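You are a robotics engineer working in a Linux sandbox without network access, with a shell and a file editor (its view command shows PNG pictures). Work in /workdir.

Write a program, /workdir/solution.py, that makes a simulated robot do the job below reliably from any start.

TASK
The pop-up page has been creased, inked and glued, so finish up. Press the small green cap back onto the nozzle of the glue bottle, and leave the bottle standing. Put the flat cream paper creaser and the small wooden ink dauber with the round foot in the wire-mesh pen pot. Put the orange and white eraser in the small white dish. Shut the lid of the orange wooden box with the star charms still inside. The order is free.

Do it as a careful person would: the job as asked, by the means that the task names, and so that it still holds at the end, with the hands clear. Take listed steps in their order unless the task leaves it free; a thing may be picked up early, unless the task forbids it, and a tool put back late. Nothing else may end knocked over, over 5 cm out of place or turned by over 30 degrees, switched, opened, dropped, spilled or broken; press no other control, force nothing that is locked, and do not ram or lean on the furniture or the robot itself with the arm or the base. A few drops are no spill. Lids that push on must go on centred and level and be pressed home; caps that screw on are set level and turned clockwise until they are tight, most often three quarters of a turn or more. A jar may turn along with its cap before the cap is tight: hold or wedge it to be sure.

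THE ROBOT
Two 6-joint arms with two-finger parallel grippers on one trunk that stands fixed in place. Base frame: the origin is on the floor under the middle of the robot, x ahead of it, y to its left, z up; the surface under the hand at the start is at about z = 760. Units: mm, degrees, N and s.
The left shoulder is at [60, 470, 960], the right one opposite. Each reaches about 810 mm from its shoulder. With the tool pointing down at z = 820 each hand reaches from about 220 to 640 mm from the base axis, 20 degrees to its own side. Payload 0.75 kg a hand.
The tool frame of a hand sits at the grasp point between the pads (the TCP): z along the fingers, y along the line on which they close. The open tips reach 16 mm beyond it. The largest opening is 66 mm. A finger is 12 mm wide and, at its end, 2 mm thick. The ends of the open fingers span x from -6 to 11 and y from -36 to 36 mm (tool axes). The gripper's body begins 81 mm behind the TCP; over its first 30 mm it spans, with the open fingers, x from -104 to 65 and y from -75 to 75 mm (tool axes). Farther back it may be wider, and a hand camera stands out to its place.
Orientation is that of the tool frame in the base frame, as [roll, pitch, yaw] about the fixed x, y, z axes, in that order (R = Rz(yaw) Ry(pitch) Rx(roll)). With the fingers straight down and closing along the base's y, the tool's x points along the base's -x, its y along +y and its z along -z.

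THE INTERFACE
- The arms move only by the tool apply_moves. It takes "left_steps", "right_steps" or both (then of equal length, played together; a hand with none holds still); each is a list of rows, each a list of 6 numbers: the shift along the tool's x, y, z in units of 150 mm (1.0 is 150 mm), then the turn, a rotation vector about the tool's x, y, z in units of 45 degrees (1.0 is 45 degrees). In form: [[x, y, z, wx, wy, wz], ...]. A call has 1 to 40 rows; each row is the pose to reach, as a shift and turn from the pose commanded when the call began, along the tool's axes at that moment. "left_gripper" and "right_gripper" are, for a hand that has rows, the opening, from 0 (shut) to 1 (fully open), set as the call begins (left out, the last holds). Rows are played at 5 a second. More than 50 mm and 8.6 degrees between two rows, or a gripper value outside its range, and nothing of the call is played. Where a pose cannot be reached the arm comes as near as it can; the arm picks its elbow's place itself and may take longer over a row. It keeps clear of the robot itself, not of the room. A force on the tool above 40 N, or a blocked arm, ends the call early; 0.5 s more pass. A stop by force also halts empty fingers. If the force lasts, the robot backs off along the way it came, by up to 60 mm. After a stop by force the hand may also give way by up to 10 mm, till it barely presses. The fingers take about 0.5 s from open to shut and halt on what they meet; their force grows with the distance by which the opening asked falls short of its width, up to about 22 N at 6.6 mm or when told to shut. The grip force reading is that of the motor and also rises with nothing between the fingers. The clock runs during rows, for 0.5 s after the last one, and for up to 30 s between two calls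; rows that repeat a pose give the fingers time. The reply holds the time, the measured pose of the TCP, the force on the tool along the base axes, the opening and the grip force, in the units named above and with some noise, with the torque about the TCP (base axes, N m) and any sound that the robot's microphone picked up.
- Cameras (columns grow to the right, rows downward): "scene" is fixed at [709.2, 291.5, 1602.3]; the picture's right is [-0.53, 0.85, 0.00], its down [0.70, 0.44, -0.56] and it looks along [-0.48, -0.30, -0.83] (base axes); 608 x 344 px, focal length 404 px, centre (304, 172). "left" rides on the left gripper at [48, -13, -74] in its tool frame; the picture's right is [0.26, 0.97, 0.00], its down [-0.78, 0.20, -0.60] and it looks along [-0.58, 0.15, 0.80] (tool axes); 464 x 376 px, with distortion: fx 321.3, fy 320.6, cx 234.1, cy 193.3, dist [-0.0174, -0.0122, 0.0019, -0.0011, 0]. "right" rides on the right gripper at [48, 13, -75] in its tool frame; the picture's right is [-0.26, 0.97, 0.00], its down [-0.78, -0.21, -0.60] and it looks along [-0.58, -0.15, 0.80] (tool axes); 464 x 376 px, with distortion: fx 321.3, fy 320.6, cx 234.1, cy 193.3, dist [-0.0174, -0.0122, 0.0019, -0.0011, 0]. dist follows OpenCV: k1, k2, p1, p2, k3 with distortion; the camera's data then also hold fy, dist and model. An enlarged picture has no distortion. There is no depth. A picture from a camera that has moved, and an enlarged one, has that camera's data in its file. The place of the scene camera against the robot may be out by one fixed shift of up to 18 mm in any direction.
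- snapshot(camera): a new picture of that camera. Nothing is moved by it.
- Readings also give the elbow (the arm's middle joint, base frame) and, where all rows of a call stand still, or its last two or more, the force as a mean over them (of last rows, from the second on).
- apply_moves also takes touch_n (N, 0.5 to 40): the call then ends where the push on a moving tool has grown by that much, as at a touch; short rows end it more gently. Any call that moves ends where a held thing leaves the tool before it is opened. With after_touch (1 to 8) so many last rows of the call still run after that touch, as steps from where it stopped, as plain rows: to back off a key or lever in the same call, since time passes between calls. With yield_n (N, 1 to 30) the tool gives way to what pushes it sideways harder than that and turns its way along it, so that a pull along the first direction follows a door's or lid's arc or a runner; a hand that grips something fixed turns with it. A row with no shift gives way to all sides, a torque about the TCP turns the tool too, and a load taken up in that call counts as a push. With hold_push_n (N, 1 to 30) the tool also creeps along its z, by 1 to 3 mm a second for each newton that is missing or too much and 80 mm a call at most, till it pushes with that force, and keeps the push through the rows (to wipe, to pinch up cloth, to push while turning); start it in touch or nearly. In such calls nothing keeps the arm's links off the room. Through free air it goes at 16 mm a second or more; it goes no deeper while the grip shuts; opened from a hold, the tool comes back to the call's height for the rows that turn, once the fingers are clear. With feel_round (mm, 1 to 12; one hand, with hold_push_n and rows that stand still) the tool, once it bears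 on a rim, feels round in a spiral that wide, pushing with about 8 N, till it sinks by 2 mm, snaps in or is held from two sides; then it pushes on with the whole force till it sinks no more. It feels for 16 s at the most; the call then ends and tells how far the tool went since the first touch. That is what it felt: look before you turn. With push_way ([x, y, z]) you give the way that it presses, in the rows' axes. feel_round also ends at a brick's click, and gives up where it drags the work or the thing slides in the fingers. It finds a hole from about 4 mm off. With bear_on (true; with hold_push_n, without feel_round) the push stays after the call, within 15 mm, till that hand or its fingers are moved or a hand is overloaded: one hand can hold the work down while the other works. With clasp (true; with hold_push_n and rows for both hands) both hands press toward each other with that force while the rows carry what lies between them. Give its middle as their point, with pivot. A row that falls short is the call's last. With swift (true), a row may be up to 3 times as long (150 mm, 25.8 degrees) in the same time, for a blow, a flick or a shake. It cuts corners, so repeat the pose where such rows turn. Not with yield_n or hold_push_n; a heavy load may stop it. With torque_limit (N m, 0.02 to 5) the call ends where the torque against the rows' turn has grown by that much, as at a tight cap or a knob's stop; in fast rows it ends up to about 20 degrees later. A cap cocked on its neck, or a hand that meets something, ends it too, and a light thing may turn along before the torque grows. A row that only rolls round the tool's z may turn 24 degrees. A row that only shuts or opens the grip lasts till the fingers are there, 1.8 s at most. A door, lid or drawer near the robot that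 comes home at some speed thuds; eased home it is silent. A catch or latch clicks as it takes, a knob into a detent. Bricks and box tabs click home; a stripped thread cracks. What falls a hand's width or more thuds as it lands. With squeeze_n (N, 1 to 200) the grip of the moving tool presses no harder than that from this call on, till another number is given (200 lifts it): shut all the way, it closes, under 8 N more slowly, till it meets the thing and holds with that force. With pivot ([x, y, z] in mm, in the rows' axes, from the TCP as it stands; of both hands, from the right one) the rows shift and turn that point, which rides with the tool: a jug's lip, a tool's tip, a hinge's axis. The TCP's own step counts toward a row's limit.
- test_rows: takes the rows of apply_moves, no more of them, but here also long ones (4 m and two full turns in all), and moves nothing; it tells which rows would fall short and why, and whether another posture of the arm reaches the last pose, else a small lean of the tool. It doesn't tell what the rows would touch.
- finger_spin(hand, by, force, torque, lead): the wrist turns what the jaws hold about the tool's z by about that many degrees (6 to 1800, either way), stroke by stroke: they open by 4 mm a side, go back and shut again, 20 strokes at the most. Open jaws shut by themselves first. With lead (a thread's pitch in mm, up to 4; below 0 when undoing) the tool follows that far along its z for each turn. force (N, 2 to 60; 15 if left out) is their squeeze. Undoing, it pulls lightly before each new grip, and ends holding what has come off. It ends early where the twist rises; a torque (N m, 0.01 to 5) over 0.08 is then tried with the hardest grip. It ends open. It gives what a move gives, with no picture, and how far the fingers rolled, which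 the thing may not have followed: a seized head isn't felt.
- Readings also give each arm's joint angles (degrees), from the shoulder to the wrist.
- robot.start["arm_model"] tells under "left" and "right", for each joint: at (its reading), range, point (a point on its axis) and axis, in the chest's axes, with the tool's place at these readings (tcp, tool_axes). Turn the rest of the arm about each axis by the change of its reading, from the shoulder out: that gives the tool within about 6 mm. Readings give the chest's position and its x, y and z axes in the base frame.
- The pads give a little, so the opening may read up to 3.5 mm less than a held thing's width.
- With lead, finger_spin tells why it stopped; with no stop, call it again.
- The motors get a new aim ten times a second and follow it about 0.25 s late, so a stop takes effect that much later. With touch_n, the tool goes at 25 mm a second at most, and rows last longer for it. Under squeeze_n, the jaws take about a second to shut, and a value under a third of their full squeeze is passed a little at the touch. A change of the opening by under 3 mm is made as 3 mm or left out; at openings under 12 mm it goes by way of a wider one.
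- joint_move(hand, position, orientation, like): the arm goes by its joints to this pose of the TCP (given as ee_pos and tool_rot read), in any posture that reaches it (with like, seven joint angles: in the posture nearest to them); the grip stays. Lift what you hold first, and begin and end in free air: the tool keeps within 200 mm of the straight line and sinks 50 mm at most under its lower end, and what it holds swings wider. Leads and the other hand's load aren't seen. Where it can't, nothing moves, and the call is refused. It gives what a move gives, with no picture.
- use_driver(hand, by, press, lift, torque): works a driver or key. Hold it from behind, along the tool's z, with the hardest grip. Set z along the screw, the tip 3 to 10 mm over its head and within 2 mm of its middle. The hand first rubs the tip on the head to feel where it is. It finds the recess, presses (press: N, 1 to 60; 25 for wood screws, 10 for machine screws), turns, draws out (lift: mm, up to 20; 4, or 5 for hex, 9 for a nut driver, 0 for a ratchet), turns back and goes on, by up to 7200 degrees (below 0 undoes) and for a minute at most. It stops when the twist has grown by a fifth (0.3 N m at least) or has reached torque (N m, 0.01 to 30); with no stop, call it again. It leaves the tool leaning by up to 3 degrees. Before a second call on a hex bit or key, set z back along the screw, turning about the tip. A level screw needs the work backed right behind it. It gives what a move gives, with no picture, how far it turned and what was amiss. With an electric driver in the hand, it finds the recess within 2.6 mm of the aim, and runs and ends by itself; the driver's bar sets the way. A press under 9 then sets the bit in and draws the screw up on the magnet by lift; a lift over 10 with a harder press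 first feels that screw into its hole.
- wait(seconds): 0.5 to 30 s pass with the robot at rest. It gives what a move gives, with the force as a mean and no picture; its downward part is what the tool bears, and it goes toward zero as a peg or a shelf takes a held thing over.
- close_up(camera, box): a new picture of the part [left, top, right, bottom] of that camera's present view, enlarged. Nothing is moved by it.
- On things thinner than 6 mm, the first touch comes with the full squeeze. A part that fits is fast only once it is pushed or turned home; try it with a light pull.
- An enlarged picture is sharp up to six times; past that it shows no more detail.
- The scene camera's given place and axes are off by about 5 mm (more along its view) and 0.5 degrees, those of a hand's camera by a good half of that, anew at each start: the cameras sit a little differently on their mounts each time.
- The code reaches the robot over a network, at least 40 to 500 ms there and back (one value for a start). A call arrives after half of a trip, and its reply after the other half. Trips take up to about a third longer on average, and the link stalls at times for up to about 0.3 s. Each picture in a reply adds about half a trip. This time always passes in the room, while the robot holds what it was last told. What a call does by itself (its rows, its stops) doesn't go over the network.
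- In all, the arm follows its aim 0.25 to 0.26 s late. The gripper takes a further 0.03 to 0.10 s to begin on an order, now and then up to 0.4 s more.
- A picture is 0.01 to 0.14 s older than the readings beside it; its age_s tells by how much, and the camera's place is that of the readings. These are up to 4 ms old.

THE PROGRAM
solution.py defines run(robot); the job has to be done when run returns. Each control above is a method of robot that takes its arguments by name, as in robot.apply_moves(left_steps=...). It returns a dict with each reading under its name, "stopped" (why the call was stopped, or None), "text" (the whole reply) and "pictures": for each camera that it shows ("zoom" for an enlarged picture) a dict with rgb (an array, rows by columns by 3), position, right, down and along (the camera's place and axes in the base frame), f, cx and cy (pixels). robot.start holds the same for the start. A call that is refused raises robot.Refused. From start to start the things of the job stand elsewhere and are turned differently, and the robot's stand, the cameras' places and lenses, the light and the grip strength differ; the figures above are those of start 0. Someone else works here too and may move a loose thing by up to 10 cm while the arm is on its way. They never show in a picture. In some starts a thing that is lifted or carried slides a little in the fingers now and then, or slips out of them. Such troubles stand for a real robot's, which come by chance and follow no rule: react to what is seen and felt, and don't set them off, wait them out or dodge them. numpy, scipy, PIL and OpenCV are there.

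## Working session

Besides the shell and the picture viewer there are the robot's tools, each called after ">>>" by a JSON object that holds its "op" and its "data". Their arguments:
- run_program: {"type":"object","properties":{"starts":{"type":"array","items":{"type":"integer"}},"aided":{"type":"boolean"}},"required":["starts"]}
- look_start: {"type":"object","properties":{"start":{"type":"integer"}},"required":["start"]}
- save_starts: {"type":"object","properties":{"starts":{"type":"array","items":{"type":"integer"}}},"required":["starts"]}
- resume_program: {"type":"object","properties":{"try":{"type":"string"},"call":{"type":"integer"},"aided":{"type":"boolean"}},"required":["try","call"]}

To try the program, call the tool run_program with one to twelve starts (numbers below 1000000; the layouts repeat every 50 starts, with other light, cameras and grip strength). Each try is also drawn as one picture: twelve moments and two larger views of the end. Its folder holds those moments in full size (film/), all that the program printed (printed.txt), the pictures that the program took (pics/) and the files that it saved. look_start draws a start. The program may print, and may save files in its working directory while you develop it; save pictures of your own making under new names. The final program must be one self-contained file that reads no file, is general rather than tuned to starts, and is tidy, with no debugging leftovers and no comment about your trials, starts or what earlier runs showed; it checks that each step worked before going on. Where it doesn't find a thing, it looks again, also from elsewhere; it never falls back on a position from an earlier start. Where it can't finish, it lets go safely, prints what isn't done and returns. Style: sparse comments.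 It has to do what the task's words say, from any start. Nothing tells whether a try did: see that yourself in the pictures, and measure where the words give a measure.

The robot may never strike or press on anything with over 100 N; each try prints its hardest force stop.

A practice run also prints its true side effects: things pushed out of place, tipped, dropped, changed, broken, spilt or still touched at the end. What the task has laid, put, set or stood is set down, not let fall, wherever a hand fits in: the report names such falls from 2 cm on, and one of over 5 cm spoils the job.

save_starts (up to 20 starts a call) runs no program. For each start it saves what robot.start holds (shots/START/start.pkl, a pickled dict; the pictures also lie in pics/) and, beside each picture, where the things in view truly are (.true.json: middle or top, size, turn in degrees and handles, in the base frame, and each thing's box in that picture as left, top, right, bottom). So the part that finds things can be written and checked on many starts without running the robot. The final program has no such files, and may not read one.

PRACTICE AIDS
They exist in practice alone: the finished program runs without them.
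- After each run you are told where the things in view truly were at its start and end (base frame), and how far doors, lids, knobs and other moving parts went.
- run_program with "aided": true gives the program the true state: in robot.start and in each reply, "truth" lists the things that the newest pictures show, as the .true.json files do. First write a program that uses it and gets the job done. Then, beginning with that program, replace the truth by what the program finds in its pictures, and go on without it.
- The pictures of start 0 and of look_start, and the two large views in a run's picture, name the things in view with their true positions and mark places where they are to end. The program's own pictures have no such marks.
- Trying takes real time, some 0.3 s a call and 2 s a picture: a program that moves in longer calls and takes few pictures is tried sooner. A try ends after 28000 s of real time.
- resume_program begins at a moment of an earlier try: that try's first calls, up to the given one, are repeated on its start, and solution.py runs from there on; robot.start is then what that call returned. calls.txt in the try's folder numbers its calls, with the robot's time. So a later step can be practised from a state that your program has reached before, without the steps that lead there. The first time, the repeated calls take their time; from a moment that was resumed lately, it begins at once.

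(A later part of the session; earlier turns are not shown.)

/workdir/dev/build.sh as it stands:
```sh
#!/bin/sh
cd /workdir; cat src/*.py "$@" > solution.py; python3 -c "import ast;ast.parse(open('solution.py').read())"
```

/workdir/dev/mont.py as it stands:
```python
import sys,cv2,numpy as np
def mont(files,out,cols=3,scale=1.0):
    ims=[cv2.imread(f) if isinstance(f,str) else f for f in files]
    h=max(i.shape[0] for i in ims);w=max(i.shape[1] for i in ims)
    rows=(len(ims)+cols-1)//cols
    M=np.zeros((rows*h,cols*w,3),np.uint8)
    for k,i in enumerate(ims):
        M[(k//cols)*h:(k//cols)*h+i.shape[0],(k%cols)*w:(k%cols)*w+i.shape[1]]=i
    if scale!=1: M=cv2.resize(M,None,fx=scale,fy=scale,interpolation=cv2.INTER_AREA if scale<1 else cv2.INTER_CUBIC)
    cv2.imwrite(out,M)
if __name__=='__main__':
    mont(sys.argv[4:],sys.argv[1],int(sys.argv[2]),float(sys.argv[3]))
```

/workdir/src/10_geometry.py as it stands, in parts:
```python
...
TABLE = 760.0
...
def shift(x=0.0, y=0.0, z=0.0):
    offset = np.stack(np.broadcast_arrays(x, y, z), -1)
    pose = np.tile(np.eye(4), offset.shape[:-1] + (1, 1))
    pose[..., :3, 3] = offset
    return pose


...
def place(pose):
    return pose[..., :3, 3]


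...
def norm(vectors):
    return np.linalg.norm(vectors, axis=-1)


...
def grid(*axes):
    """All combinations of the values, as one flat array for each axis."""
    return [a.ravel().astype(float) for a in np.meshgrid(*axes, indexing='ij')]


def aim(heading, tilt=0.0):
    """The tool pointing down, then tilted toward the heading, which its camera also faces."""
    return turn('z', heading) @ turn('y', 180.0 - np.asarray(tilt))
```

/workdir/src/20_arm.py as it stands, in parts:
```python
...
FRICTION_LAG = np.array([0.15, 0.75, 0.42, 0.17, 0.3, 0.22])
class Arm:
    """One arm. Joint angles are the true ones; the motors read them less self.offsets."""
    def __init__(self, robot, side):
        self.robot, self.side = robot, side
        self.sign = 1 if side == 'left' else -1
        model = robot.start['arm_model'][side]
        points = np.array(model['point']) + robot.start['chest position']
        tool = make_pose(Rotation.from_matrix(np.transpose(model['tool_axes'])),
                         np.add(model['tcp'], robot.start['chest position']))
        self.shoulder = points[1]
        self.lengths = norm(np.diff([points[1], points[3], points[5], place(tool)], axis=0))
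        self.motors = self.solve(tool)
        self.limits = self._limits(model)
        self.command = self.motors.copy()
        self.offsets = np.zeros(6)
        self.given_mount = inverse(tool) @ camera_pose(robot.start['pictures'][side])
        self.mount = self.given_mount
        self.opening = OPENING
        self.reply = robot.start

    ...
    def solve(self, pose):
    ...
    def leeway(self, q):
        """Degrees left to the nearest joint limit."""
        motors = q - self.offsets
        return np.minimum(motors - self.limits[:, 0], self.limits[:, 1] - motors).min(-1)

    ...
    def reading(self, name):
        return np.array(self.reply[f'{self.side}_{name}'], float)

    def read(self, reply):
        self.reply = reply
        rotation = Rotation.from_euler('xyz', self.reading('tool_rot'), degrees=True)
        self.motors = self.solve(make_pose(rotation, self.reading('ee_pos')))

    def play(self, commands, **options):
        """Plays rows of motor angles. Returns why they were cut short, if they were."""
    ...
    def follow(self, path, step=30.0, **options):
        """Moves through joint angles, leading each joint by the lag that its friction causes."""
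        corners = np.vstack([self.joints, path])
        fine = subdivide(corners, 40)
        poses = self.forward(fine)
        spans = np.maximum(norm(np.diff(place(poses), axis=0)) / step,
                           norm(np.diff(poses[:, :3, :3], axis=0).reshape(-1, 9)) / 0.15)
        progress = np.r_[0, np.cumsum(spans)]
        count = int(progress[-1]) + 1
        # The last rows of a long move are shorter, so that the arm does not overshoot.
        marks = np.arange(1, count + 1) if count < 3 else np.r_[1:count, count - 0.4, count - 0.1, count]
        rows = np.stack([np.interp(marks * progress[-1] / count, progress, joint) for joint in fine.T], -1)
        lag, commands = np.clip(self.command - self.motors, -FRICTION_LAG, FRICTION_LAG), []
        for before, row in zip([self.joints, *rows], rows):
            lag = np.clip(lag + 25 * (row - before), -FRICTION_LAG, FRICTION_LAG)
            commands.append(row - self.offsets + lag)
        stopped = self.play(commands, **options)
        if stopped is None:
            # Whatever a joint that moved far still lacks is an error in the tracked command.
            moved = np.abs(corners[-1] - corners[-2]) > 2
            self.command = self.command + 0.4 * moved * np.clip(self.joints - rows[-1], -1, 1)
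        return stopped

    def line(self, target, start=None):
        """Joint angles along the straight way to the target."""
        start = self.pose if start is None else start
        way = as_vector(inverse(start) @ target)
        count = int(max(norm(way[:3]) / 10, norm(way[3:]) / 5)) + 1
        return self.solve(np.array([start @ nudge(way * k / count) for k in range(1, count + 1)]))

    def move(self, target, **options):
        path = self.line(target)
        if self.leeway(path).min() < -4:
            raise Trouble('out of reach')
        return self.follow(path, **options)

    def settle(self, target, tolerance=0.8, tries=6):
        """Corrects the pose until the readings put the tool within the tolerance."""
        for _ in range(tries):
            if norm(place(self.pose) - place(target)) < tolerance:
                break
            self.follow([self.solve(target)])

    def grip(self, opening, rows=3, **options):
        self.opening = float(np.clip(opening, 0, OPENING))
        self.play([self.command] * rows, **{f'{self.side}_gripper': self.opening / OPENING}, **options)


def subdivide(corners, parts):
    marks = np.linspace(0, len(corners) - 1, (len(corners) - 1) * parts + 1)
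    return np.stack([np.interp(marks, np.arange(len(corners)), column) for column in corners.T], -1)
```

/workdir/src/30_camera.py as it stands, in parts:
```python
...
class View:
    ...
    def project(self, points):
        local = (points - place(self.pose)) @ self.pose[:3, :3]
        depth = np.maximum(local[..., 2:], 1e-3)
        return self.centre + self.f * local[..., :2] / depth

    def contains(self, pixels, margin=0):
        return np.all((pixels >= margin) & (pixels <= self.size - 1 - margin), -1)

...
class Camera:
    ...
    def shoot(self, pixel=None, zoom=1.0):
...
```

```bash
cd /workdir && ls runs runs/008_start0 runs/008_start0/pics | head -100; python3 dev/mont.py dev/m.png 2 1.5 shots/0/pics/000_scene.png shots/3/pics/000_scene.png shots/6/pics/000_scene.png shots/9/pics/000_scene.png
```

```text
runs:
003_start4
004_start4
005_start0
005_start7
006_start7
007_start0
007_start3
007_start7
008_start0
008_start3
008_start6

runs/008_start0:
calls.txt
film
film.png
pics
printed.txt
solution.py

runs/008_start0/pics:
000_left.json
000_left.png
000_right.json
000_right.png
000_scene.json
000_scene.png
004_zoom.json
004_zoom.png
005_zoom.json
005_zoom.png
006_zoom.json
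006_zoom.png
007_zoom.json
007_zoom.png
009_zoom.json
009_zoom.png
012_zoom.json
012_zoom.png
015_zoom.json
015_zoom.png
018_zoom.json
018_zoom.png
020_zoom.json
020_zoom.png
023_zoom.json
023_zoom.png
026_zoom.json
026_zoom.png
028_zoom.json
028_zoom.png
032_zoom.json
032_zoom.png
034_zoom.json
034_zoom.png
038_zoom.json
038_zoom.png
041_zoom.json
041_zoom.png
043_zoom.json
043_zoom.png
046_zoom.json
046_zoom.png
049_zoom.json
049_zoom.png
051_zoom.json
051_zoom.png
062_zoom.json
062_zoom.png
077_zoom.json
077_zoom.png
092_zoom.json
092_zoom.png
```

View /workdir/dev/m.png

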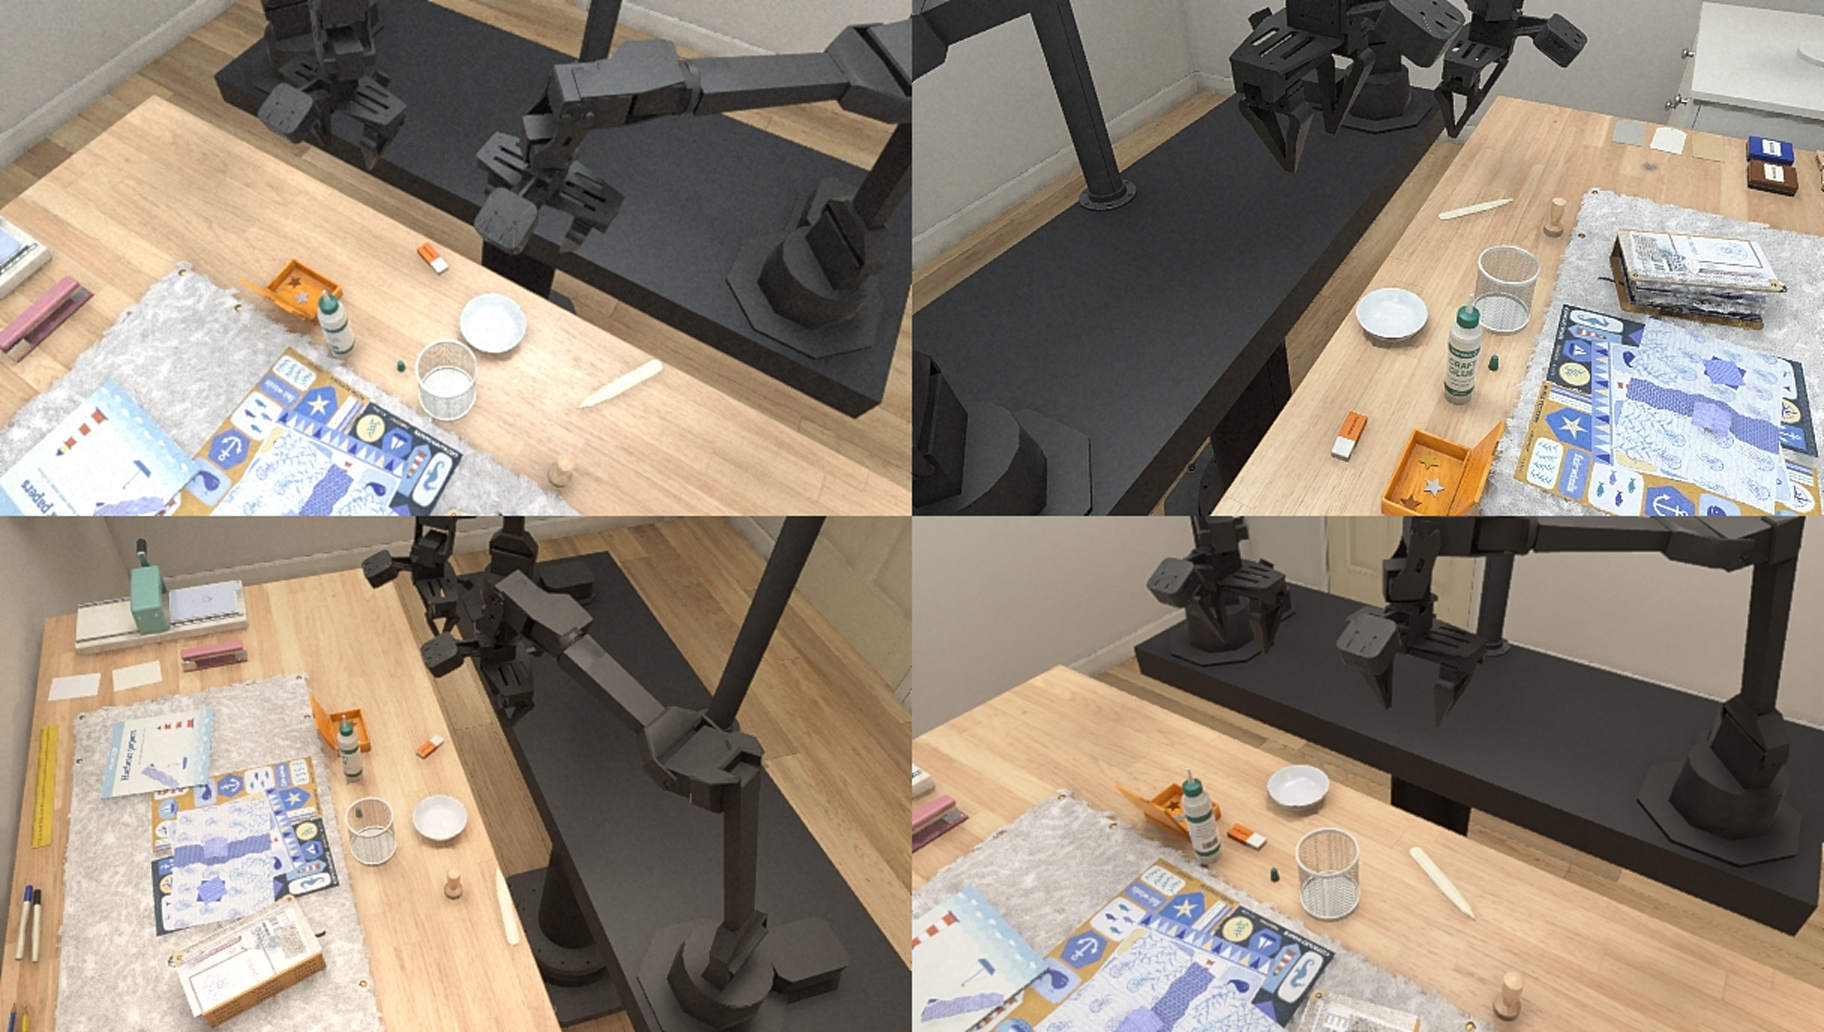

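```bash
cd /workdir && python3 dev/mont.py dev/m.png 5 0.8 $(for i in 009 012 015 018 020 023 026 028 032 034 038 041 043 046 049 051 062 077 092; do echo runs/008_start0/pics/${i}_zoom.png; done); cat runs/008_start0/calls.txt | cut -c1-200 | sed -n '1,12p;52,75p'; cat runs/008_start*/printed.txt | cut -c1-200 | head -40
```

```text
1 3.7 s apply_moves
2 7.5 s apply_moves
3 7.8 s close_up
4 8.2 s close_up
5 8.6 s close_up
6 9.0 s close_up
7 11.2 s apply_moves
8 11.5 s close_up
9 13.2 s apply_moves
10 13.5 s close_up
11 15.2 s apply_moves
12 17.5 s apply_moves
52 89.3 s apply_moves
53 91.6 s apply_moves
54 93.6 s apply_moves
55 96.2 s apply_moves
56 97.9 s apply_moves
57 99.1 s apply_moves
58 100.1 s apply_moves
59 101.0 s apply_moves
60 101.9 s apply_moves
61 103.1 s apply_moves
62 103.4 s close_up
63 105.3 s apply_moves
64 107.2 s apply_moves
65 108.6 s apply_moves
66 110.7 s apply_moves
67 113.8 s apply_moves
68 115.6 s apply_moves
69 116.8 s apply_moves
70 117.7 s apply_moves
71 118.7 s apply_moves
72 119.7 s apply_moves
73 120.7 s apply_moves
74 120.9 s close_up
75 122.8 s apply_moves
[2.1 0.8 1.7 1.2] [ 332.2 -418.6  775.8] [-3.2 -0.6  3. ]
[2.9 2.8 2.7 2.9] [ 459.9 -437.2  783.3] [ 7.9  1.  -3.6]
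[5.  5.1 3.8 4.1] [ 401.6 -554.8  775.1] [ 1.4  0.6 -0.2]
Traceback (most recent call last):
  File "solution.py", line 322, in run
    a.follow([a.solve(shift(z=60)@T)]); a.grip(66); a.move(T); errs=[]
                                                    ~~~~~~^^^
  File "solution.py", line 223, in move
    raise Trouble('out of reach')
<run_path>.Trouble: out of reach
[3.7 2.  1.1 1.5] [ 330.6 -416.7  776.3] [-4.3  0.  -1.6]
[1.1 1.6 1.2 1.6] [ 461.8 -438.4  776.2] [ 3.6 -0.6  2.7]
[4.9 4.8 4.5 4.6] [ 405.5 -553.9  783.3] [ 7.6 -1.9 -4.9]
Traceback (most recent call last):
  File "solution.py", line 322, in run
    a.follow([a.solve(shift(z=60)@T)]); a.grip(66); a.move(T); errs=[]
                                                    ~~~~~~^^^
  File "solution.py", line 223, in move
    raise Trouble('out of reach')
<run_path>.Trouble: out of reach
[1.5 1.8 1.7 1.8] [ 329.2 -417.9  776. ] [-3.3 -1.5  2.2]
[2.8 2.2 1.3 1.6] [ 462.9 -437.8  775.7] [1.1 0.6 0.7]
[5.2 4.6 4.4 4.5] [ 408.6 -554.   783.8] [ 1.5 -0.5 -4.8]
Traceback (most recent call last):
  File "solution.py", line 322, in run
    a.follow([a.solve(shift(z=60)@T)]); a.grip(66); a.move(T); errs=[]
                                                    ~~~~~~^^^
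  File "solution.py", line 223, in move
```

View /workdir/dev/m.png

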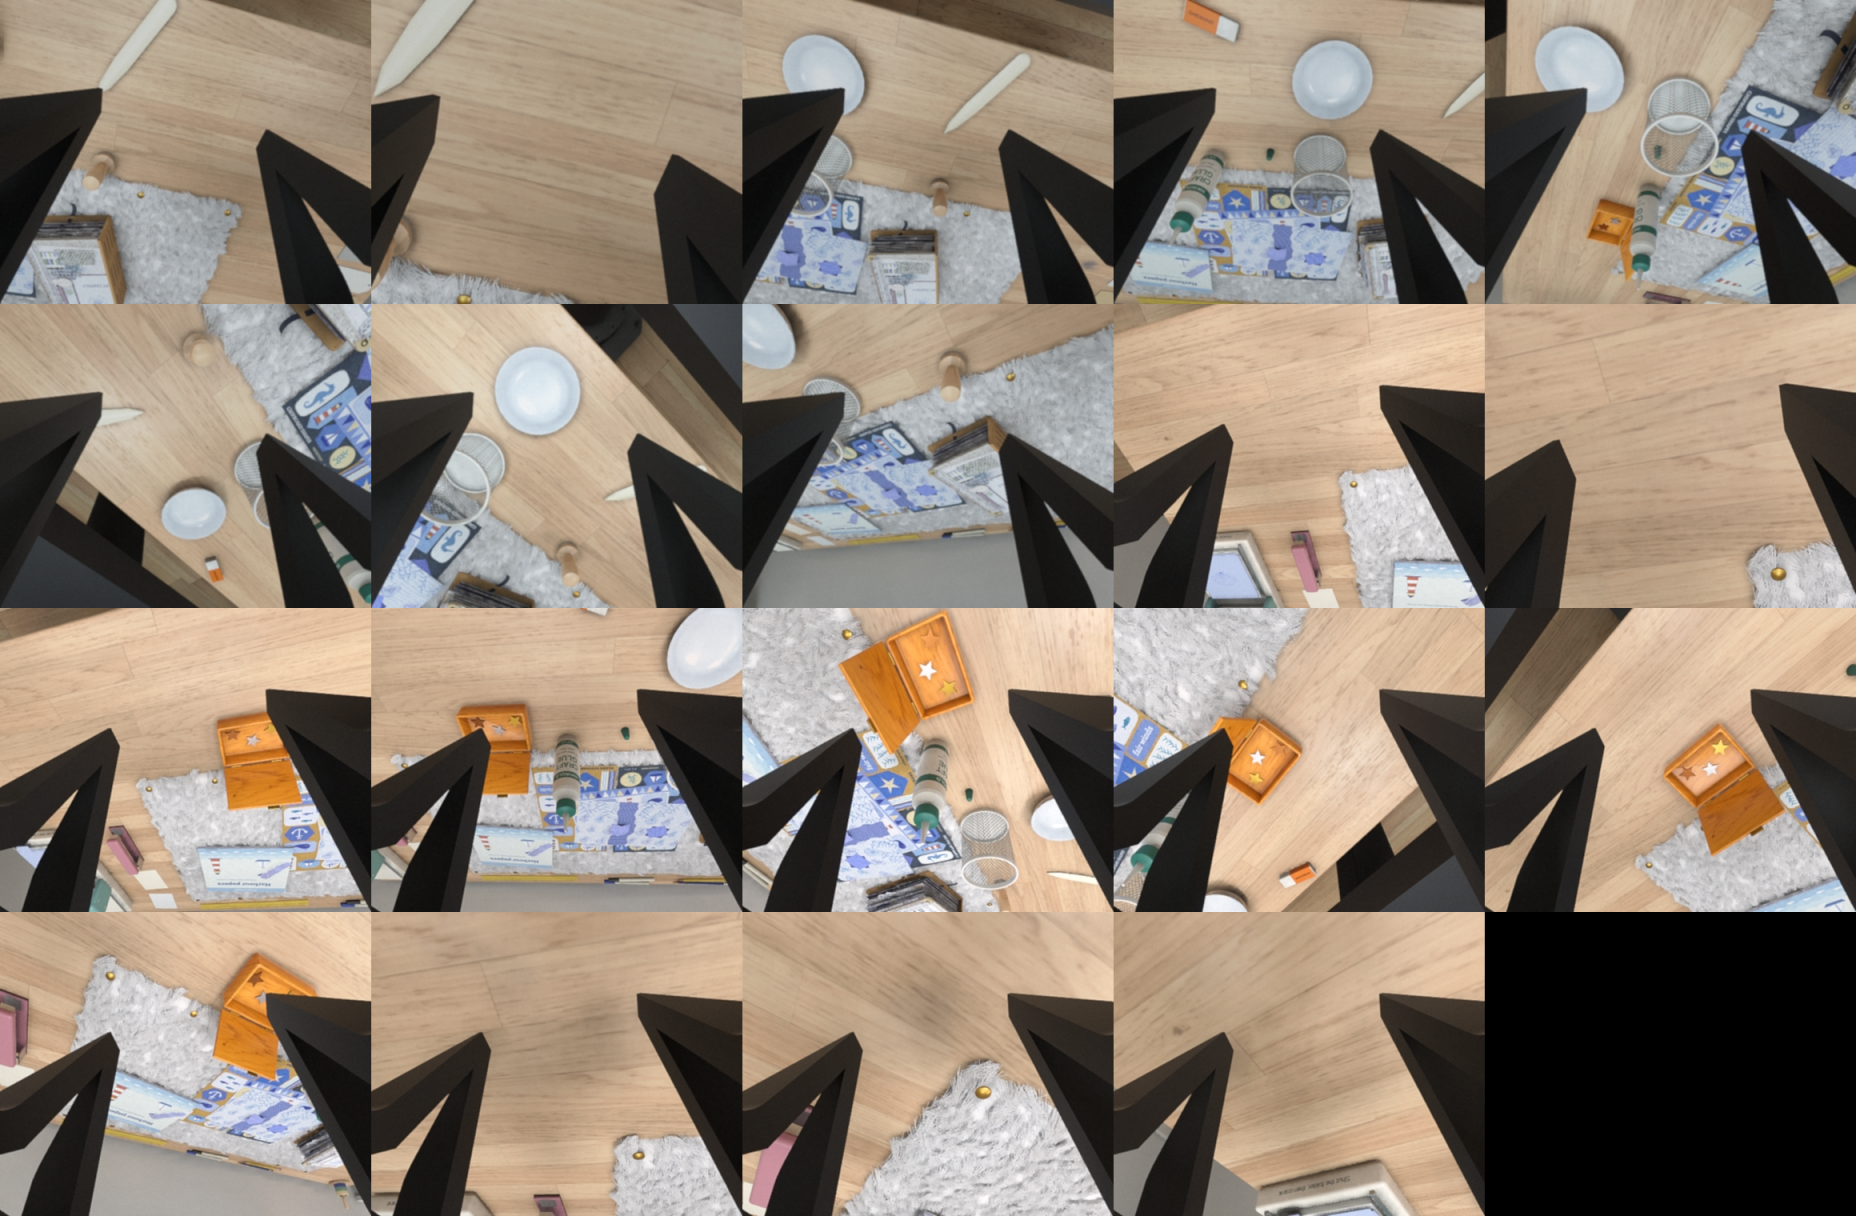

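```bash
cd /workdir && python3 - <<'E'
import re
s=open('src/20_arm.py').read()
s=s.replace("""        self.command = self.motors.copy()
        self.offsets = np.zeros(6)
""","""        self.command = self.motors.copy()
        self.offsets, self.bias = np.zeros(6), np.zeros(6)
""")
old=s[s.index("        lag, commands = np.clip(self.command - self.motors"):s.index("    def line(self")]
new='''        lag, commands = np.clip(self.command - self.bias - self.motors, -FRICTION_LAG, FRICTION_LAG), []
        for before, row in zip([self.joints, *rows], rows):
            lag = np.clip(lag + 25 * (row - before), -FRICTION_LAG, FRICTION_LAG)
            commands.append(row - self.offsets + self.bias + lag)
        stopped = self.play(commands, **options)
        if stopped is None:
            driven = np.abs(lag) > 0.9 * FRICTION_LAG
            self.bias += 0.5 * driven * np.clip(rows[-1] - self.joints, -1, 1)
        return stopped

'''
s=s.replace(old,new)
s=s.replace("self.play([self.command] * rows,","self.play([self.motors + self.bias] * rows,")
open('src/20_arm.py','w').write(s)
E
cat > dev/exp5.py <<'E'
import pickle
def run(robot):
    np.set_printoptions(suppress=True, precision=1, linewidth=160)
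    arms = [Arm(robot, s) for s in ('left', 'right')]
    log = dict(start=robot.start, scene=[], hand=[], tips=[], touch=[], moves=[], truth={})
    for a in arms:
        def wrap(a, f=a.follow):
            def g(path, **k):
                q0, c0, b0 = a.motors.copy(), a.command.copy(), a.bias.copy()
                r = f(path, **k); log['moves'].append((a.side, q0, c0, b0, np.array(path[-1]), a.command.copy(), a.motors.copy(), a.reading('wrist_force'), r, a.reply['text'])); return r
            a.follow = g
        wrap(a)
    try: body(robot, arms, log)
    finally: pickle.dump(log, open('log.pkl', 'wb'))
def body(robot, arms, log):
    for a in arms: a.follow([a.solve(shift(240, a.sign*470, 1080) @ aim(0, 0))])
    cam = Camera(robot, 'scene')
    log['scene'].append(cam.shoot().__dict__)
    x, y = grid(np.arange(250, 570, 20), np.arange(-370, 470, 20))
    px = cam.whole.project(np.c_[x, y, 0*x+TABLE]); px = px[cam.whole.contains(px)]
    half = cam.whole.size/2/3
    while len(px) > 8:
        cand = np.c_[tuple(grid(np.linspace(half[0], cam.whole.size[0]-half[0], 25), np.linspace(half[1], cam.whole.size[1]-half[1], 25)))]
        inside = np.all(np.abs(px[None]-cand[:,None]) < half-2, -1)
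        k = inside.sum(1).argmax()
        log['scene'].append(cam.shoot(cand[k], 3).__dict__); px = px[~inside[k]]
    for a in arms:
        c = Camera(robot, a.side); s = a.sign
        for i,(x, y, z, h, t) in enumerate([(300,380,1010,0,-10),(260,230,1020,0,-5),(270,70,1020,-10,0),(400,200,1000,-80,0),(430,300,1000,-140,-10),(330,130,1000,30,-20),(360,330,990,-40,15),(400,60,1010,-50,30)]):
            T = shift(x, s*y, z) @ aim(s*h, t); q = a.solve(T)
            if a.leeway(q) < 0: print('limit', a.side, i, q); continue
            a.follow([q]); a.settle(T, 0.3, 2 if i in (2,5) else 0)
            log['hand'].append((a.side, c.shoot().__dict__))
            if i == 0:
                a.grip(46); log['tips'].append((a.side, a.width, c.shoot([234,150], 2).__dict__)); a.grip(66)
        a.follow([a.solve(shift(240, a.sign*470, 1080) @ aim(0, 0))])
    a = arms[1]; c = Camera(robot, 'right')
    for x, y, h, t in [(330,-420,0,0),(460,-440,40,0),(400,-520,-20,0)]:
        T = shift(x, y, 830) @ aim(h, t)
        a.follow([a.solve(shift(z=60)@T)]); a.grip(66); a.move(T); errs=[]
        for k in range(5):
            errs.append(norm(place(a.pose)-place(T))); a.settle(T, 0.3, 1)
        log['hand'].append(('low', c.shoot().__dict__))
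        a.grip(0); a.move(shift(z=-44)@T, step=10)
        b = a.bias.copy(); a.move(shift(z=-58)@T, step=3); a.bias = b
        log['touch'].append((a.motors, a.reading('wrist_force'))); print(np.array(errs), a.reading('ee_pos'), a.reading('wrist_force'))
        a.move(shift(z=60)@T)
E
dev/build.sh dev/exp5.py
```

```text
(no output)
```

>>> {"op": "run_program", "data": {"starts": [0,3], "aided": true}}

```text
start 0: the program ran to its end; ended at 151 s after 94 calls; force stops 0; side effects: none; picture: runs/009_start0/film.png
truly, at the start (base frame, mm): eraser middle [265.0, -47.0, 766.0], turned 70.0 degrees; trinket dish middle [322.0, 101.0, 773.0], turned -77.0 degrees; glue bottle middle [470.0, -72.0, 845.0], turned -3.0 degrees; ink dauber middle [463.0, 288.0, 795.0], turned -168.0 degrees; pen pot middle [448.0, 100.0, 809.0], turned -99.0 degrees; trinket box lid middle [480.0, -180.0, 821.0], turned to 110.0 degrees (shut 0.0, open 110.0); bone folder middle [303.0, 305.0, 763.0], turned 150.0 degrees; star charm middle [422.0, -152.0, 765.0], turned -81.0 degrees; wooden trinket box middle [430.0, -180.0, 774.0], turned -90.0 degrees; star charm middle [439.0, -181.0, 765.0], turned -61.0 degrees; star charm middle [423.0, -210.0, 765.0], turned -41.0 degrees; glue cap middle [450.0, 20.0, 771.0], turned -90.0 degrees; kelp sticker middle [543.0, -104.0, 774.0], its own corners [[529.0, -75.0, 774.0], [529.0, -132.0, 774.0], [557.0, -132.0, 774.0], [557.0, -75.0, 774.0]], 100% lying open; sailing boat chipboard shape middle [548.0, 83.0, 775.0], turned -90.0 degrees; fair winds sticker middle [576.0, -104.0, 774.0], its own corners [[564.0, -75.0, 774.0], [564.0, -132.0, 774.0], [588.0, -132.0, 774.0], [588.0, -75.0, 774.0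]], 100% lying open; seahorse chipboard shape middle [560.0, 149.0, 775.0], turned -90.0 degrees
truly, at the end (base frame, mm): eraser middle [265.0, -47.0, 766.0], turned 70.0 degrees; trinket dish middle [322.0, 101.0, 773.0], turned -77.0 degrees; glue bottle middle [470.0, -72.0, 845.0], turned -3.0 degrees; ink dauber middle [463.0, 288.0, 795.0], turned -168.0 degrees; pen pot middle [448.0, 100.0, 809.0], turned -99.0 degrees; trinket box lid middle [480.0, -180.0, 821.0], turned to 110.0 degrees (shut 0.0, open 110.0); bone folder middle [303.0, 305.0, 763.0], turned 150.0 degrees; stapler arm middle [677.0, -485.0, 792.0], turned to -0.0 degrees (shut 0.0, open 7.0); stapler middle [680.0, -485.0, 774.0], turned -90.0 degrees; embossing folder middle [685.0, -662.0, 801.0], turned to -0.0 degrees (shut 0.0, open 125.0); embosser bed middle [687.0, -660.0, 795.0], slid to 0.0 (shut 0.0, open 184.0); star charm middle [423.0, -210.0, 765.0], turned -41.0 degrees; wooden trinket box middle [430.0, -180.0, 774.0], turned -90.0 degrees; star charm middle [439.0, -181.0, 765.0], turned -61.0 degrees; roller embosser middle [785.0, -660.0, 812.0], turned -90.0 degrees
truly, parts that move: trinket box lid turns from 0 (shut) to 110 (open) degrees: 110 at the start, 110 to 110 on the way, 110 at the end; journal cover turns from 0 (shut) to 190 (open) degrees: -0 at the start, -0 to -0 on the way, -0 at the end; first journal insert turns from 0 (shut) to 180 (open) degrees: -0 at the start, -0 to -0 on the way, -0 at the end; second journal insert turns from 0 (shut) to 175 (open) degrees: -0 at the start, -0 to -0 on the way, -0 at the end; third journal insert turns from 0 (shut) to 160 (open) degrees: -0 at the start, -0 to -0 on the way, -0 at the end; stapler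 arm turns from 0 (shut) to 7 (open) degrees: -0 at the start, -0 to -0 on the way, -0 at the end; embossing folder turns from 0 (shut) to 125 (open) degrees: -0 at the start, -0 to -0 on the way, -0 at the end; embosser bed slides from 0 (shut) to 184 (open) mm: 0 at the start, 0 to 0 on the way, 0 at the end
[2.2 2.1 1.2 1.4 0.9] [ 330.2 -418.8  775.4] [-2.4  0.5 23. ]
[1.3 2.1 2.3 1.4 1.5] [ 460.9 -439.7  775.1] [-2.9 -0.2 11.2]
[2.3 1.4 1.4 0.7 1.5] [ 400.4 -518.7  775.1] [ 0.3  0.  14.2]

start 3: the program ran to its end; ended at 132 s after 94 calls; force stops 0; side effects: none; picture: runs/009_start3/film.png
truly, at the start (base frame, mm): eraser middle [325.0, -208.0, 766.0], turned -87.0 degrees; trinket dish middle [296.0, -10.0, 773.0], turned -8.0 degrees; glue bottle middle [421.0, -92.0, 845.0], turned 106.0 degrees; ink dauber middle [460.0, 303.0, 795.0], turned -68.0 degrees; pen pot middle [432.0, 69.0, 809.0], turned 109.0 degrees; trinket box lid middle [480.0, -230.0, 821.0], turned to 110.0 degrees (shut 0.0, open 110.0); bone folder middle [324.0, 316.0, 763.0], turned -134.0 degrees; glue cap middle [450.0, -30.0, 771.0], turned -90.0 degrees; sailing boat chipboard shape middle [548.0, 33.0, 775.0], turned -90.0 degrees; seahorse chipboard shape middle [560.0, 99.0, 775.0], turned -90.0 degrees; lighthouse chipboard shape middle [562.0, 70.0, 775.0], turned -90.0 degrees; kelp chipboard shape middle [550.0, -11.0, 775.0], turned -90.0 degrees; star charm middle [422.0, -202.0, 765.0], turned -81.0 degrees; wooden trinket box middle [430.0, -230.0, 774.0], turned -90.0 degrees; starfish sticker middle [571.0, -92.0, 774.0], its own corners [[551.0, -66.0, 774.0], [551.0, -118.0, 774.0], [601.0, -118.0, 774.0], [601.0, -66.0, 774.0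]], 100% lying open; star charm middle [423.0, -260.0, 765.0], turned -41.0 degrees
truly, at the end (base frame, mm): eraser middle [325.0, -208.0, 766.0], turned -87.0 degrees; trinket dish middle [296.0, -10.0, 773.0], turned -8.0 degrees; glue bottle middle [421.0, -92.0, 845.0], turned 106.0 degrees; ink dauber middle [460.0, 303.0, 795.0], turned -68.0 degrees; pen pot middle [432.0, 69.0, 809.0], turned 109.0 degrees; trinket box lid middle [480.0, -230.0, 821.0], turned to 110.0 degrees (shut 0.0, open 110.0); bone folder middle [324.0, 316.0, 763.0], turned -134.0 degrees; star charm middle [423.0, -260.0, 765.0], turned -41.0 degrees; stapler arm middle [677.0, -535.0, 792.0], turned to -0.0 degrees (shut 0.0, open 7.0); stapler middle [680.0, -535.0, 774.0], turned -90.0 degrees; wooden trinket box middle [430.0, -230.0, 774.0], turned -90.0 degrees; star charm middle [439.0, -231.0, 765.0], turned -61.0 degrees; star charm middle [422.0, -202.0, 765.0], turned -81.0 degrees; embossing folder middle [685.0, -712.0, 801.0], turned to -0.0 degrees (shut 0.0, open 125.0); embosser bed middle [687.0, -710.0, 795.0], slid to 0.0 (shut 0.0, open 184.0); kelp sticker middle [543.0, -154.0, 774.0], its own corners [[529.0, -125.0, 774.0], [529.0, -182.0, 774.0], [557.0, -182.0, 774.0], [557.0, -125.0, 774.0]], 100% lying open
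truly, parts that move: trinket box lid turns from 0 (shut) to 110 (open) degrees: 110 at the start, 110 to 110 on the way, 110 at the end; journal cover turns from 0 (shut) to 190 (open) degrees: -0 at the start, -0 to -0 on the way, -0 at the end; first journal insert turns from 0 (shut) to 180 (open) degrees: -0 at the start, -0 to -0 on the way, -0 at the end; second journal insert turns from 0 (shut) to 175 (open) degrees: -0 at the start, -0 to -0 on the way, -0 at the end; third journal insert turns from 0 (shut) to 160 (open) degrees: -0 at the start, -0 to -0 on the way, -0 at the end; stapler arm turns from 0 (shut) to 7 (open) degrees: -0 at the start, -0 to -0 on the way, -0 at the end; embossing folder turns from 0 (shut) to 125 (open) degrees: -0 at the start, -0 to -0 on the way, -0 at the end; embosser bed slides from 0 (shut) to 184 (open) mm: 0 at the start, 0 to 0 on the way, 0 at the end
[2.3 0.7 1.1 0.9 0.6] [ 330.9 -420.1  776. ] [-16.9  -3.1  24.5]
[2.1 2.1 1.7 2.1 2.1] [ 461.2 -439.3  776.2] [ 1.9 -2.  16.4]
[4.7 0.9 1.6 1.8 1.8] [ 401.1 -518.   776.4] [-18.8   3.4  18.9]
```

```bash
cd /workdir && cat > dev/mv.py <<'E'
import pickle,sys,numpy as np
np.set_printoptions(suppress=True, precision=2, linewidth=200, floatmode='fixed',sign=' ')
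L=pickle.load(open(sys.argv[1]+'/log.pkl','rb'))
for side,q0,c0,b0,t,c1,q1,F,r,txt in L['moves'][int(sys.argv[2]):int(sys.argv[3])]:
    print(side[0],'want',(t-q0).round(2).clip(-9,9),'err',q1-t,'cmd-q',c1-q1,r or '')
E
python3 dev/mv.py runs/009_start0 22 70
```

```text
r want [ 9.00  9.00 -9.00  9.00  9.00  9.00] err [-0.04 -0.18 -0.44 -0.06  0.45 -0.02] cmd-q [ 0.25  0.53 -0.06  0.10  0.01  0.28] 
r want [ 0.04  0.18  0.44  0.06 -0.45  0.02] err [-0.03 -0.17  0.27 -0.07 -0.21 -0.06] cmd-q [ 0.26  0.60  0.29  0.14 -0.16  0.32] 
r want [ 0.03  0.17 -0.27  0.07  0.21  0.06] err [ 0.00 -0.15  0.17  0.06  0.10 -0.00] cmd-q [ 0.24  0.67 -0.59  0.04  0.23  0.30] 
r want [-9.00 -9.00  9.00 -9.00 -9.00 -9.00] err [-0.11 -0.06  0.15  0.48 -0.26 -0.36] cmd-q [ 0.05 -0.85  0.19 -0.75 -0.05  0.21] 
r want [ 9.00  9.00 -9.00 -5.97 -9.00  9.00] err [ 0.07  0.05 -0.28 -0.30  0.33  0.43] cmd-q [ 0.23  0.57 -0.30 -0.20 -0.52  0.05] 
r want [-9.00 -9.00  9.00  0.56  9.00 -0.94] err [-1.25 -0.44  0.45  0.81 -0.28 -1.46] cmd-q [ 1.22 -0.46 -0.04 -0.83  0.53  1.28] 
r want [ 9.00  9.00  9.00 -0.81 -9.00  9.00] err [ 0.08 -0.04  0.05  0.56 -0.29 -0.35] cmd-q [ 0.68  0.86  0.14 -1.32  0.08  1.11] 
r want [-0.17  8.99  4.34 -0.85 -9.00  0.72] err [ 0.33  0.01  0.07  0.27 -0.22 -0.28] cmd-q [ 0.09  0.83  0.09 -1.31  0.15  1.21] 
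r want [-0.33 -0.01 -0.07 -0.27  0.22  0.28] err [ 0.34  0.14 -0.33  0.03  0.30  0.32] cmd-q [-0.09  0.36 -0.38 -1.21  0.35  0.75] 
r want [-0.34 -0.14  0.33 -0.03 -0.30 -0.32] err [ 0.17  0.19 -0.06  0.00 -0.13 -0.23] cmd-q [-0.09 -0.86  0.35 -1.19  0.02  0.70] 
r want [-0.17 -0.19  0.06 -0.00  0.13  0.23] err [ 0.11  0.19  0.06  0.06 -0.05 -0.04] cmd-q [-0.11 -0.95  0.26 -1.25  0.61  1.06] 
r want [-0.11 -0.19 -0.06 -0.06  0.05  0.04] err [-0.22  0.12 -0.28  0.11  0.55 -0.00] cmd-q [ 0.16 -0.97 -0.27 -1.33  0.03  1.04] 
r want [ 0.22 -0.12  0.28 -0.11 -0.55  0.00] err [ 0.14  0.06  0.09 -0.06 -0.35  0.08] cmd-q [ 0.21 -0.97  0.34 -1.22  0.06  0.96] 
r want [-0.28  8.13  1.39  0.24 -9.00 -0.25] err [ 0.06 -0.07  0.12  0.76 -0.12 -0.68] cmd-q [-0.08  0.62  0.27 -1.67  0.00  1.25] 
r want [-0.06  2.88  0.08 -0.76 -2.89  0.68] err [ 0.12 -0.73  0.05  0.33  0.45 -0.17] cmd-q [-0.17  1.32  0.28 -1.96 -0.51  1.51] 
r want [-0.12 -9.00 -6.25 -0.33  9.00  0.17] err [-0.51  0.01 -0.06 -0.34  0.20 -0.01] cmd-q [ 0.46 -0.93 -0.45 -1.29  0.34  1.35] 
r want [-5.69  9.00 -9.00  0.34  6.84 -9.00] err [ 0.05  0.17 -0.09  0.05  0.19  0.53] cmd-q [ 0.15  0.41 -0.40 -1.17  0.25  0.38] 
r want [-0.06  6.01  3.88  0.10 -9.00 -0.41] err [ 0.17 -0.08  0.14 -0.07  0.02  0.11] cmd-q [ 0.01  0.58  0.26 -1.07 -0.28  0.53] 
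r want [-0.17  0.08 -0.14  0.07 -0.02 -0.11] err [ 0.16  0.25 -0.28 -0.03 -0.11  0.08] cmd-q [-0.07  0.29 -0.23 -1.08 -0.16  0.51] 
r want [-0.16 -0.25  0.28  0.03  0.11 -0.08] err [ 0.14  0.19  0.09 -0.02  0.08  0.05] cmd-q [-0.12 -1.28  0.38 -1.08  0.31  0.50] 
r want [-0.14 -0.19 -0.09  0.02 -0.08 -0.05] err [-0.04  0.17  0.05  0.18 -0.24 -0.25] cmd-q [-0.01 -1.35 -0.47 -1.26 -0.01  0.78] 
r want [ 0.04 -0.17 -0.05 -0.18  0.24  0.25] err [ 0.00  0.18  0.02 -0.21 -0.31  0.03] cmd-q [ 0.26 -1.44 -0.46 -1.31  0.78  1.06] 
r want [-0.00 -0.18 -0.02  0.21  0.31 -0.03] err [ 0.07  0.11 -0.07 -0.25  0.06  0.13] cmd-q [ 0.11 -1.47 -0.39 -0.82  0.57  0.51] 
r want [-0.21  5.53  1.42  0.37 -7.35 -0.34] err [ 0.14 -0.26  0.02  0.15  0.43 -0.16] cmd-q [-0.18  0.35  0.40 -1.09 -0.43  0.73] 
r want [-0.14  2.17  0.14 -0.15 -2.51  0.16] err [ 0.03 -0.47  0.06  0.02  0.05  0.11] cmd-q [-0.13  0.69  0.35 -1.37 -0.27  0.98] 
r want [-0.03 -9.00 -5.28 -0.02  9.00 -0.11] err [-0.23  0.45 -0.18 -0.15  0.26  0.04] cmd-q [ 0.13 -1.73 -0.25 -1.21  0.12  0.61] 
r want [-9.00 -9.00  9.00  0.15 -4.43  9.00] err [-0.11  0.05  0.19  0.37 -0.20 -0.42] cmd-q [ 0.12 -1.55  0.31 -1.32 -0.15  1.49] 
r want [ 0.18  7.39  3.58 -0.35 -9.00  0.07] err [-0.03 -0.59  0.35  0.41 -0.33 -0.32] cmd-q [ 0.40  0.56  0.05 -1.88  0.08  1.60] 
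r want [ 0.03  0.59 -0.35 -0.41  0.33  0.32] err [ 0.14 -0.20  0.07  0.08 -0.09  0.09] cmd-q [ 0.24  0.46 -0.68 -1.75  0.61  1.35] 
r want [-0.14  0.20 -0.07 -0.08  0.09 -0.09] err [ 0.11  0.02 -0.21 -0.03  0.10  0.13] cmd-q [-0.09  0.35 -0.43 -1.69  0.47  0.83] 
r want [-0.11 -0.02  0.21  0.03 -0.10 -0.13] err [ 0.06  0.08 -0.13 -0.00  0.05  0.06] cmd-q [-0.10 -0.15  0.43 -1.36 -0.13  0.83] 
r want [-0.06 -0.08  0.13  0.00 -0.05 -0.06] err [-0.01  0.10  0.13  0.06 -0.03 -0.15] cmd-q [-0.06 -1.25  0.24 -1.41 -0.07  1.02] 
r want [ 0.01 -0.10 -0.13 -0.06  0.03  0.15] err [-0.14  0.01 -0.01  0.19  0.18 -0.28] cmd-q [ 0.38 -1.21 -0.53 -1.92  0.33  1.66] 
r want [ 0.15  6.44  1.55 -0.03 -8.09  0.17] err [ 0.27  0.03 -0.02  0.03  0.09  0.14] cmd-q [ 0.04  0.27  0.33 -1.86 -0.27  1.37] 
r want [-0.27  2.21  0.19 -0.03 -2.51 -0.14] err [ 0.22 -0.48 -0.08 -0.00  0.55  0.22] cmd-q [-0.35  0.76  0.39 -1.84 -0.78  0.78] 
r want [-0.22 -9.00 -5.40  0.00  9.00 -0.22] err [-0.38  0.25  0.09 -0.07 -0.12 -0.24] cmd-q [ 0.25 -1.47 -0.61 -1.77  0.50  1.25] 
```

```bash
cd /workdir && cat > dev/exp6.py <<'E'
import pickle
def run(robot):
    np.set_printoptions(suppress=True, precision=2, linewidth=160)
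    a = Arm(robot, 'right'); rng = np.random.default_rng(0); log = []
    def sync(T):
        r = robot.joint_move(hand='right', position=place(T).tolist(), orientation=Rotation.from_matrix(T[:3,:3]).as_euler('xyz', degrees=True).tolist())
        a.read(r); a.command = a.solve(T); log.append(('sync', a.command.copy(), a.motors.copy(), r['time_s'], a.reading('wrist_force'), a.reading('moment'), r['text']))
    def go(c, n=1, tag='m'):
        st = a.play([c]*n); log.append((tag, a.command.copy(), a.motors.copy(), a.reply['time_s'], a.reading('wrist_force'), a.reading('moment'), st))
    for T in (shift(330,-420,900)@aim(0,0), shift(460,-100,1010)@aim(40,20)):
        sync(T); q = a.command.copy()
        for sgn in (1,-1,1):
            for k in range(12):
                go(a.command + sgn*np.array([.1,.2,.15,.1,.12,.1]), 1, 's%+d'%sgn)
            go(a.command, 5, 'hold'); go(a.command, 15, 'hold')
        for k in range(20):
            go(q + rng.uniform(-2.0,2.0,6), 1, 'r')
    for k in range(6):
        T = shift(*rng.uniform([280,-450,1010],[450,-100,1060]))@aim(rng.uniform(-60,100), rng.uniform(0,15)); 
        if a.leeway(a.solve(T)) < 0: continue
        a.play(subdivide(np.array([a.command, a.solve(T)]), 30)[1:]); go(a.command, 1, 'far')
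    pickle.dump(log, open('log.pkl', 'wb'))
E
dev/build.sh dev/exp6.py
```

```text
(no output)
```

>>> {"op": "run_program", "data": {"starts": [0], "aided": true}}

```text
start 0: the program ran to its end; ended at 194 s after 138 calls; force stops 0; side effects: none; picture: runs/010_start0/film.png
truly, at the start (base frame, mm): eraser middle [265.0, -47.0, 766.0], turned 70.0 degrees; trinket dish middle [322.0, 101.0, 773.0], turned -77.0 degrees; glue bottle middle [470.0, -72.0, 845.0], turned -3.0 degrees; ink dauber middle [463.0, 288.0, 795.0], turned -168.0 degrees; pen pot middle [448.0, 100.0, 809.0], turned -99.0 degrees; trinket box lid middle [480.0, -180.0, 821.0], turned to 110.0 degrees (shut 0.0, open 110.0); bone folder middle [303.0, 305.0, 763.0], turned 150.0 degrees; star charm middle [422.0, -152.0, 765.0], turned -81.0 degrees; wooden trinket box middle [430.0, -180.0, 774.0], turned -90.0 degrees; star charm middle [439.0, -181.0, 765.0], turned -61.0 degrees; star charm middle [423.0, -210.0, 765.0], turned -41.0 degrees; glue cap middle [450.0, 20.0, 771.0], turned -90.0 degrees; kelp sticker middle [543.0, -104.0, 774.0], its own corners [[529.0, -75.0, 774.0], [529.0, -132.0, 774.0], [557.0, -132.0, 774.0], [557.0, -75.0, 774.0]], 100% lying open; sailing boat chipboard shape middle [548.0, 83.0, 775.0], turned -90.0 degrees; fair winds sticker middle [576.0, -104.0, 774.0], its own corners [[564.0, -75.0, 774.0], [564.0, -132.0, 774.0], [588.0, -132.0, 774.0], [588.0, -75.0, 774.0]], 100% lying open; seahorse chipboard shape middle [560.0, 149.0, 775.0], turned -90.0 degrees
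truly, at the end (base frame, mm): eraser middle [265.0, -47.0, 766.0], turned 70.0 degrees; trinket dish middle [322.0, 101.0, 773.0], turned -77.0 degrees; glue bottle middle [470.0, -72.0, 845.0], turned -3.0 degrees; ink dauber middle [463.0, 288.0, 795.0], turned -168.0 degrees; pen pot middle [448.0, 100.0, 809.0], turned -99.0 degrees; trinket box lid middle [480.0, -180.0, 821.0], turned to 110.0 degrees (shut 0.0, open 110.0); bone folder middle [303.0, 305.0, 763.0], turned 150.0 degrees; star charm middle [423.0, -210.0, 765.0], turned -41.0 degrees; wooden trinket box middle [430.0, -180.0, 774.0], turned -90.0 degrees; star charm middle [439.0, -181.0, 765.0], turned -61.0 degrees; star charm middle [422.0, -152.0, 765.0], turned -81.0 degrees; glue cap middle [450.0, 20.0, 771.0], turned -90.0 degrees; kelp sticker middle [543.0, -104.0, 774.0], its own corners [[529.0, -75.0, 774.0], [529.0, -132.0, 774.0], [557.0, -132.0, 774.0], [557.0, -75.0, 774.0]], 100% lying open; fair winds sticker middle [576.0, -104.0, 774.0], its own corners [[564.0, -75.0, 774.0], [564.0, -132.0, 774.0], [588.0, -132.0, 774.0], [588.0, -75.0, 774.0]], 100% lying open; sailing boat chipboard shape middle [548.0, 83.0, 775.0], turned -90.0 degrees; seahorse chipboard shape middle [560.0, 149.0, 775.0], turned -90.0 degrees
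truly, parts that move: trinket box lid turns from 0 (shut) to 110 (open) degrees: 110 at the start, 110 to 110 on the way, 110 at the end; stapler arm turns from 0 (shut) to 7 (open) degrees: -0 at the start, -0 to -0 on the way, -0 at the end
```

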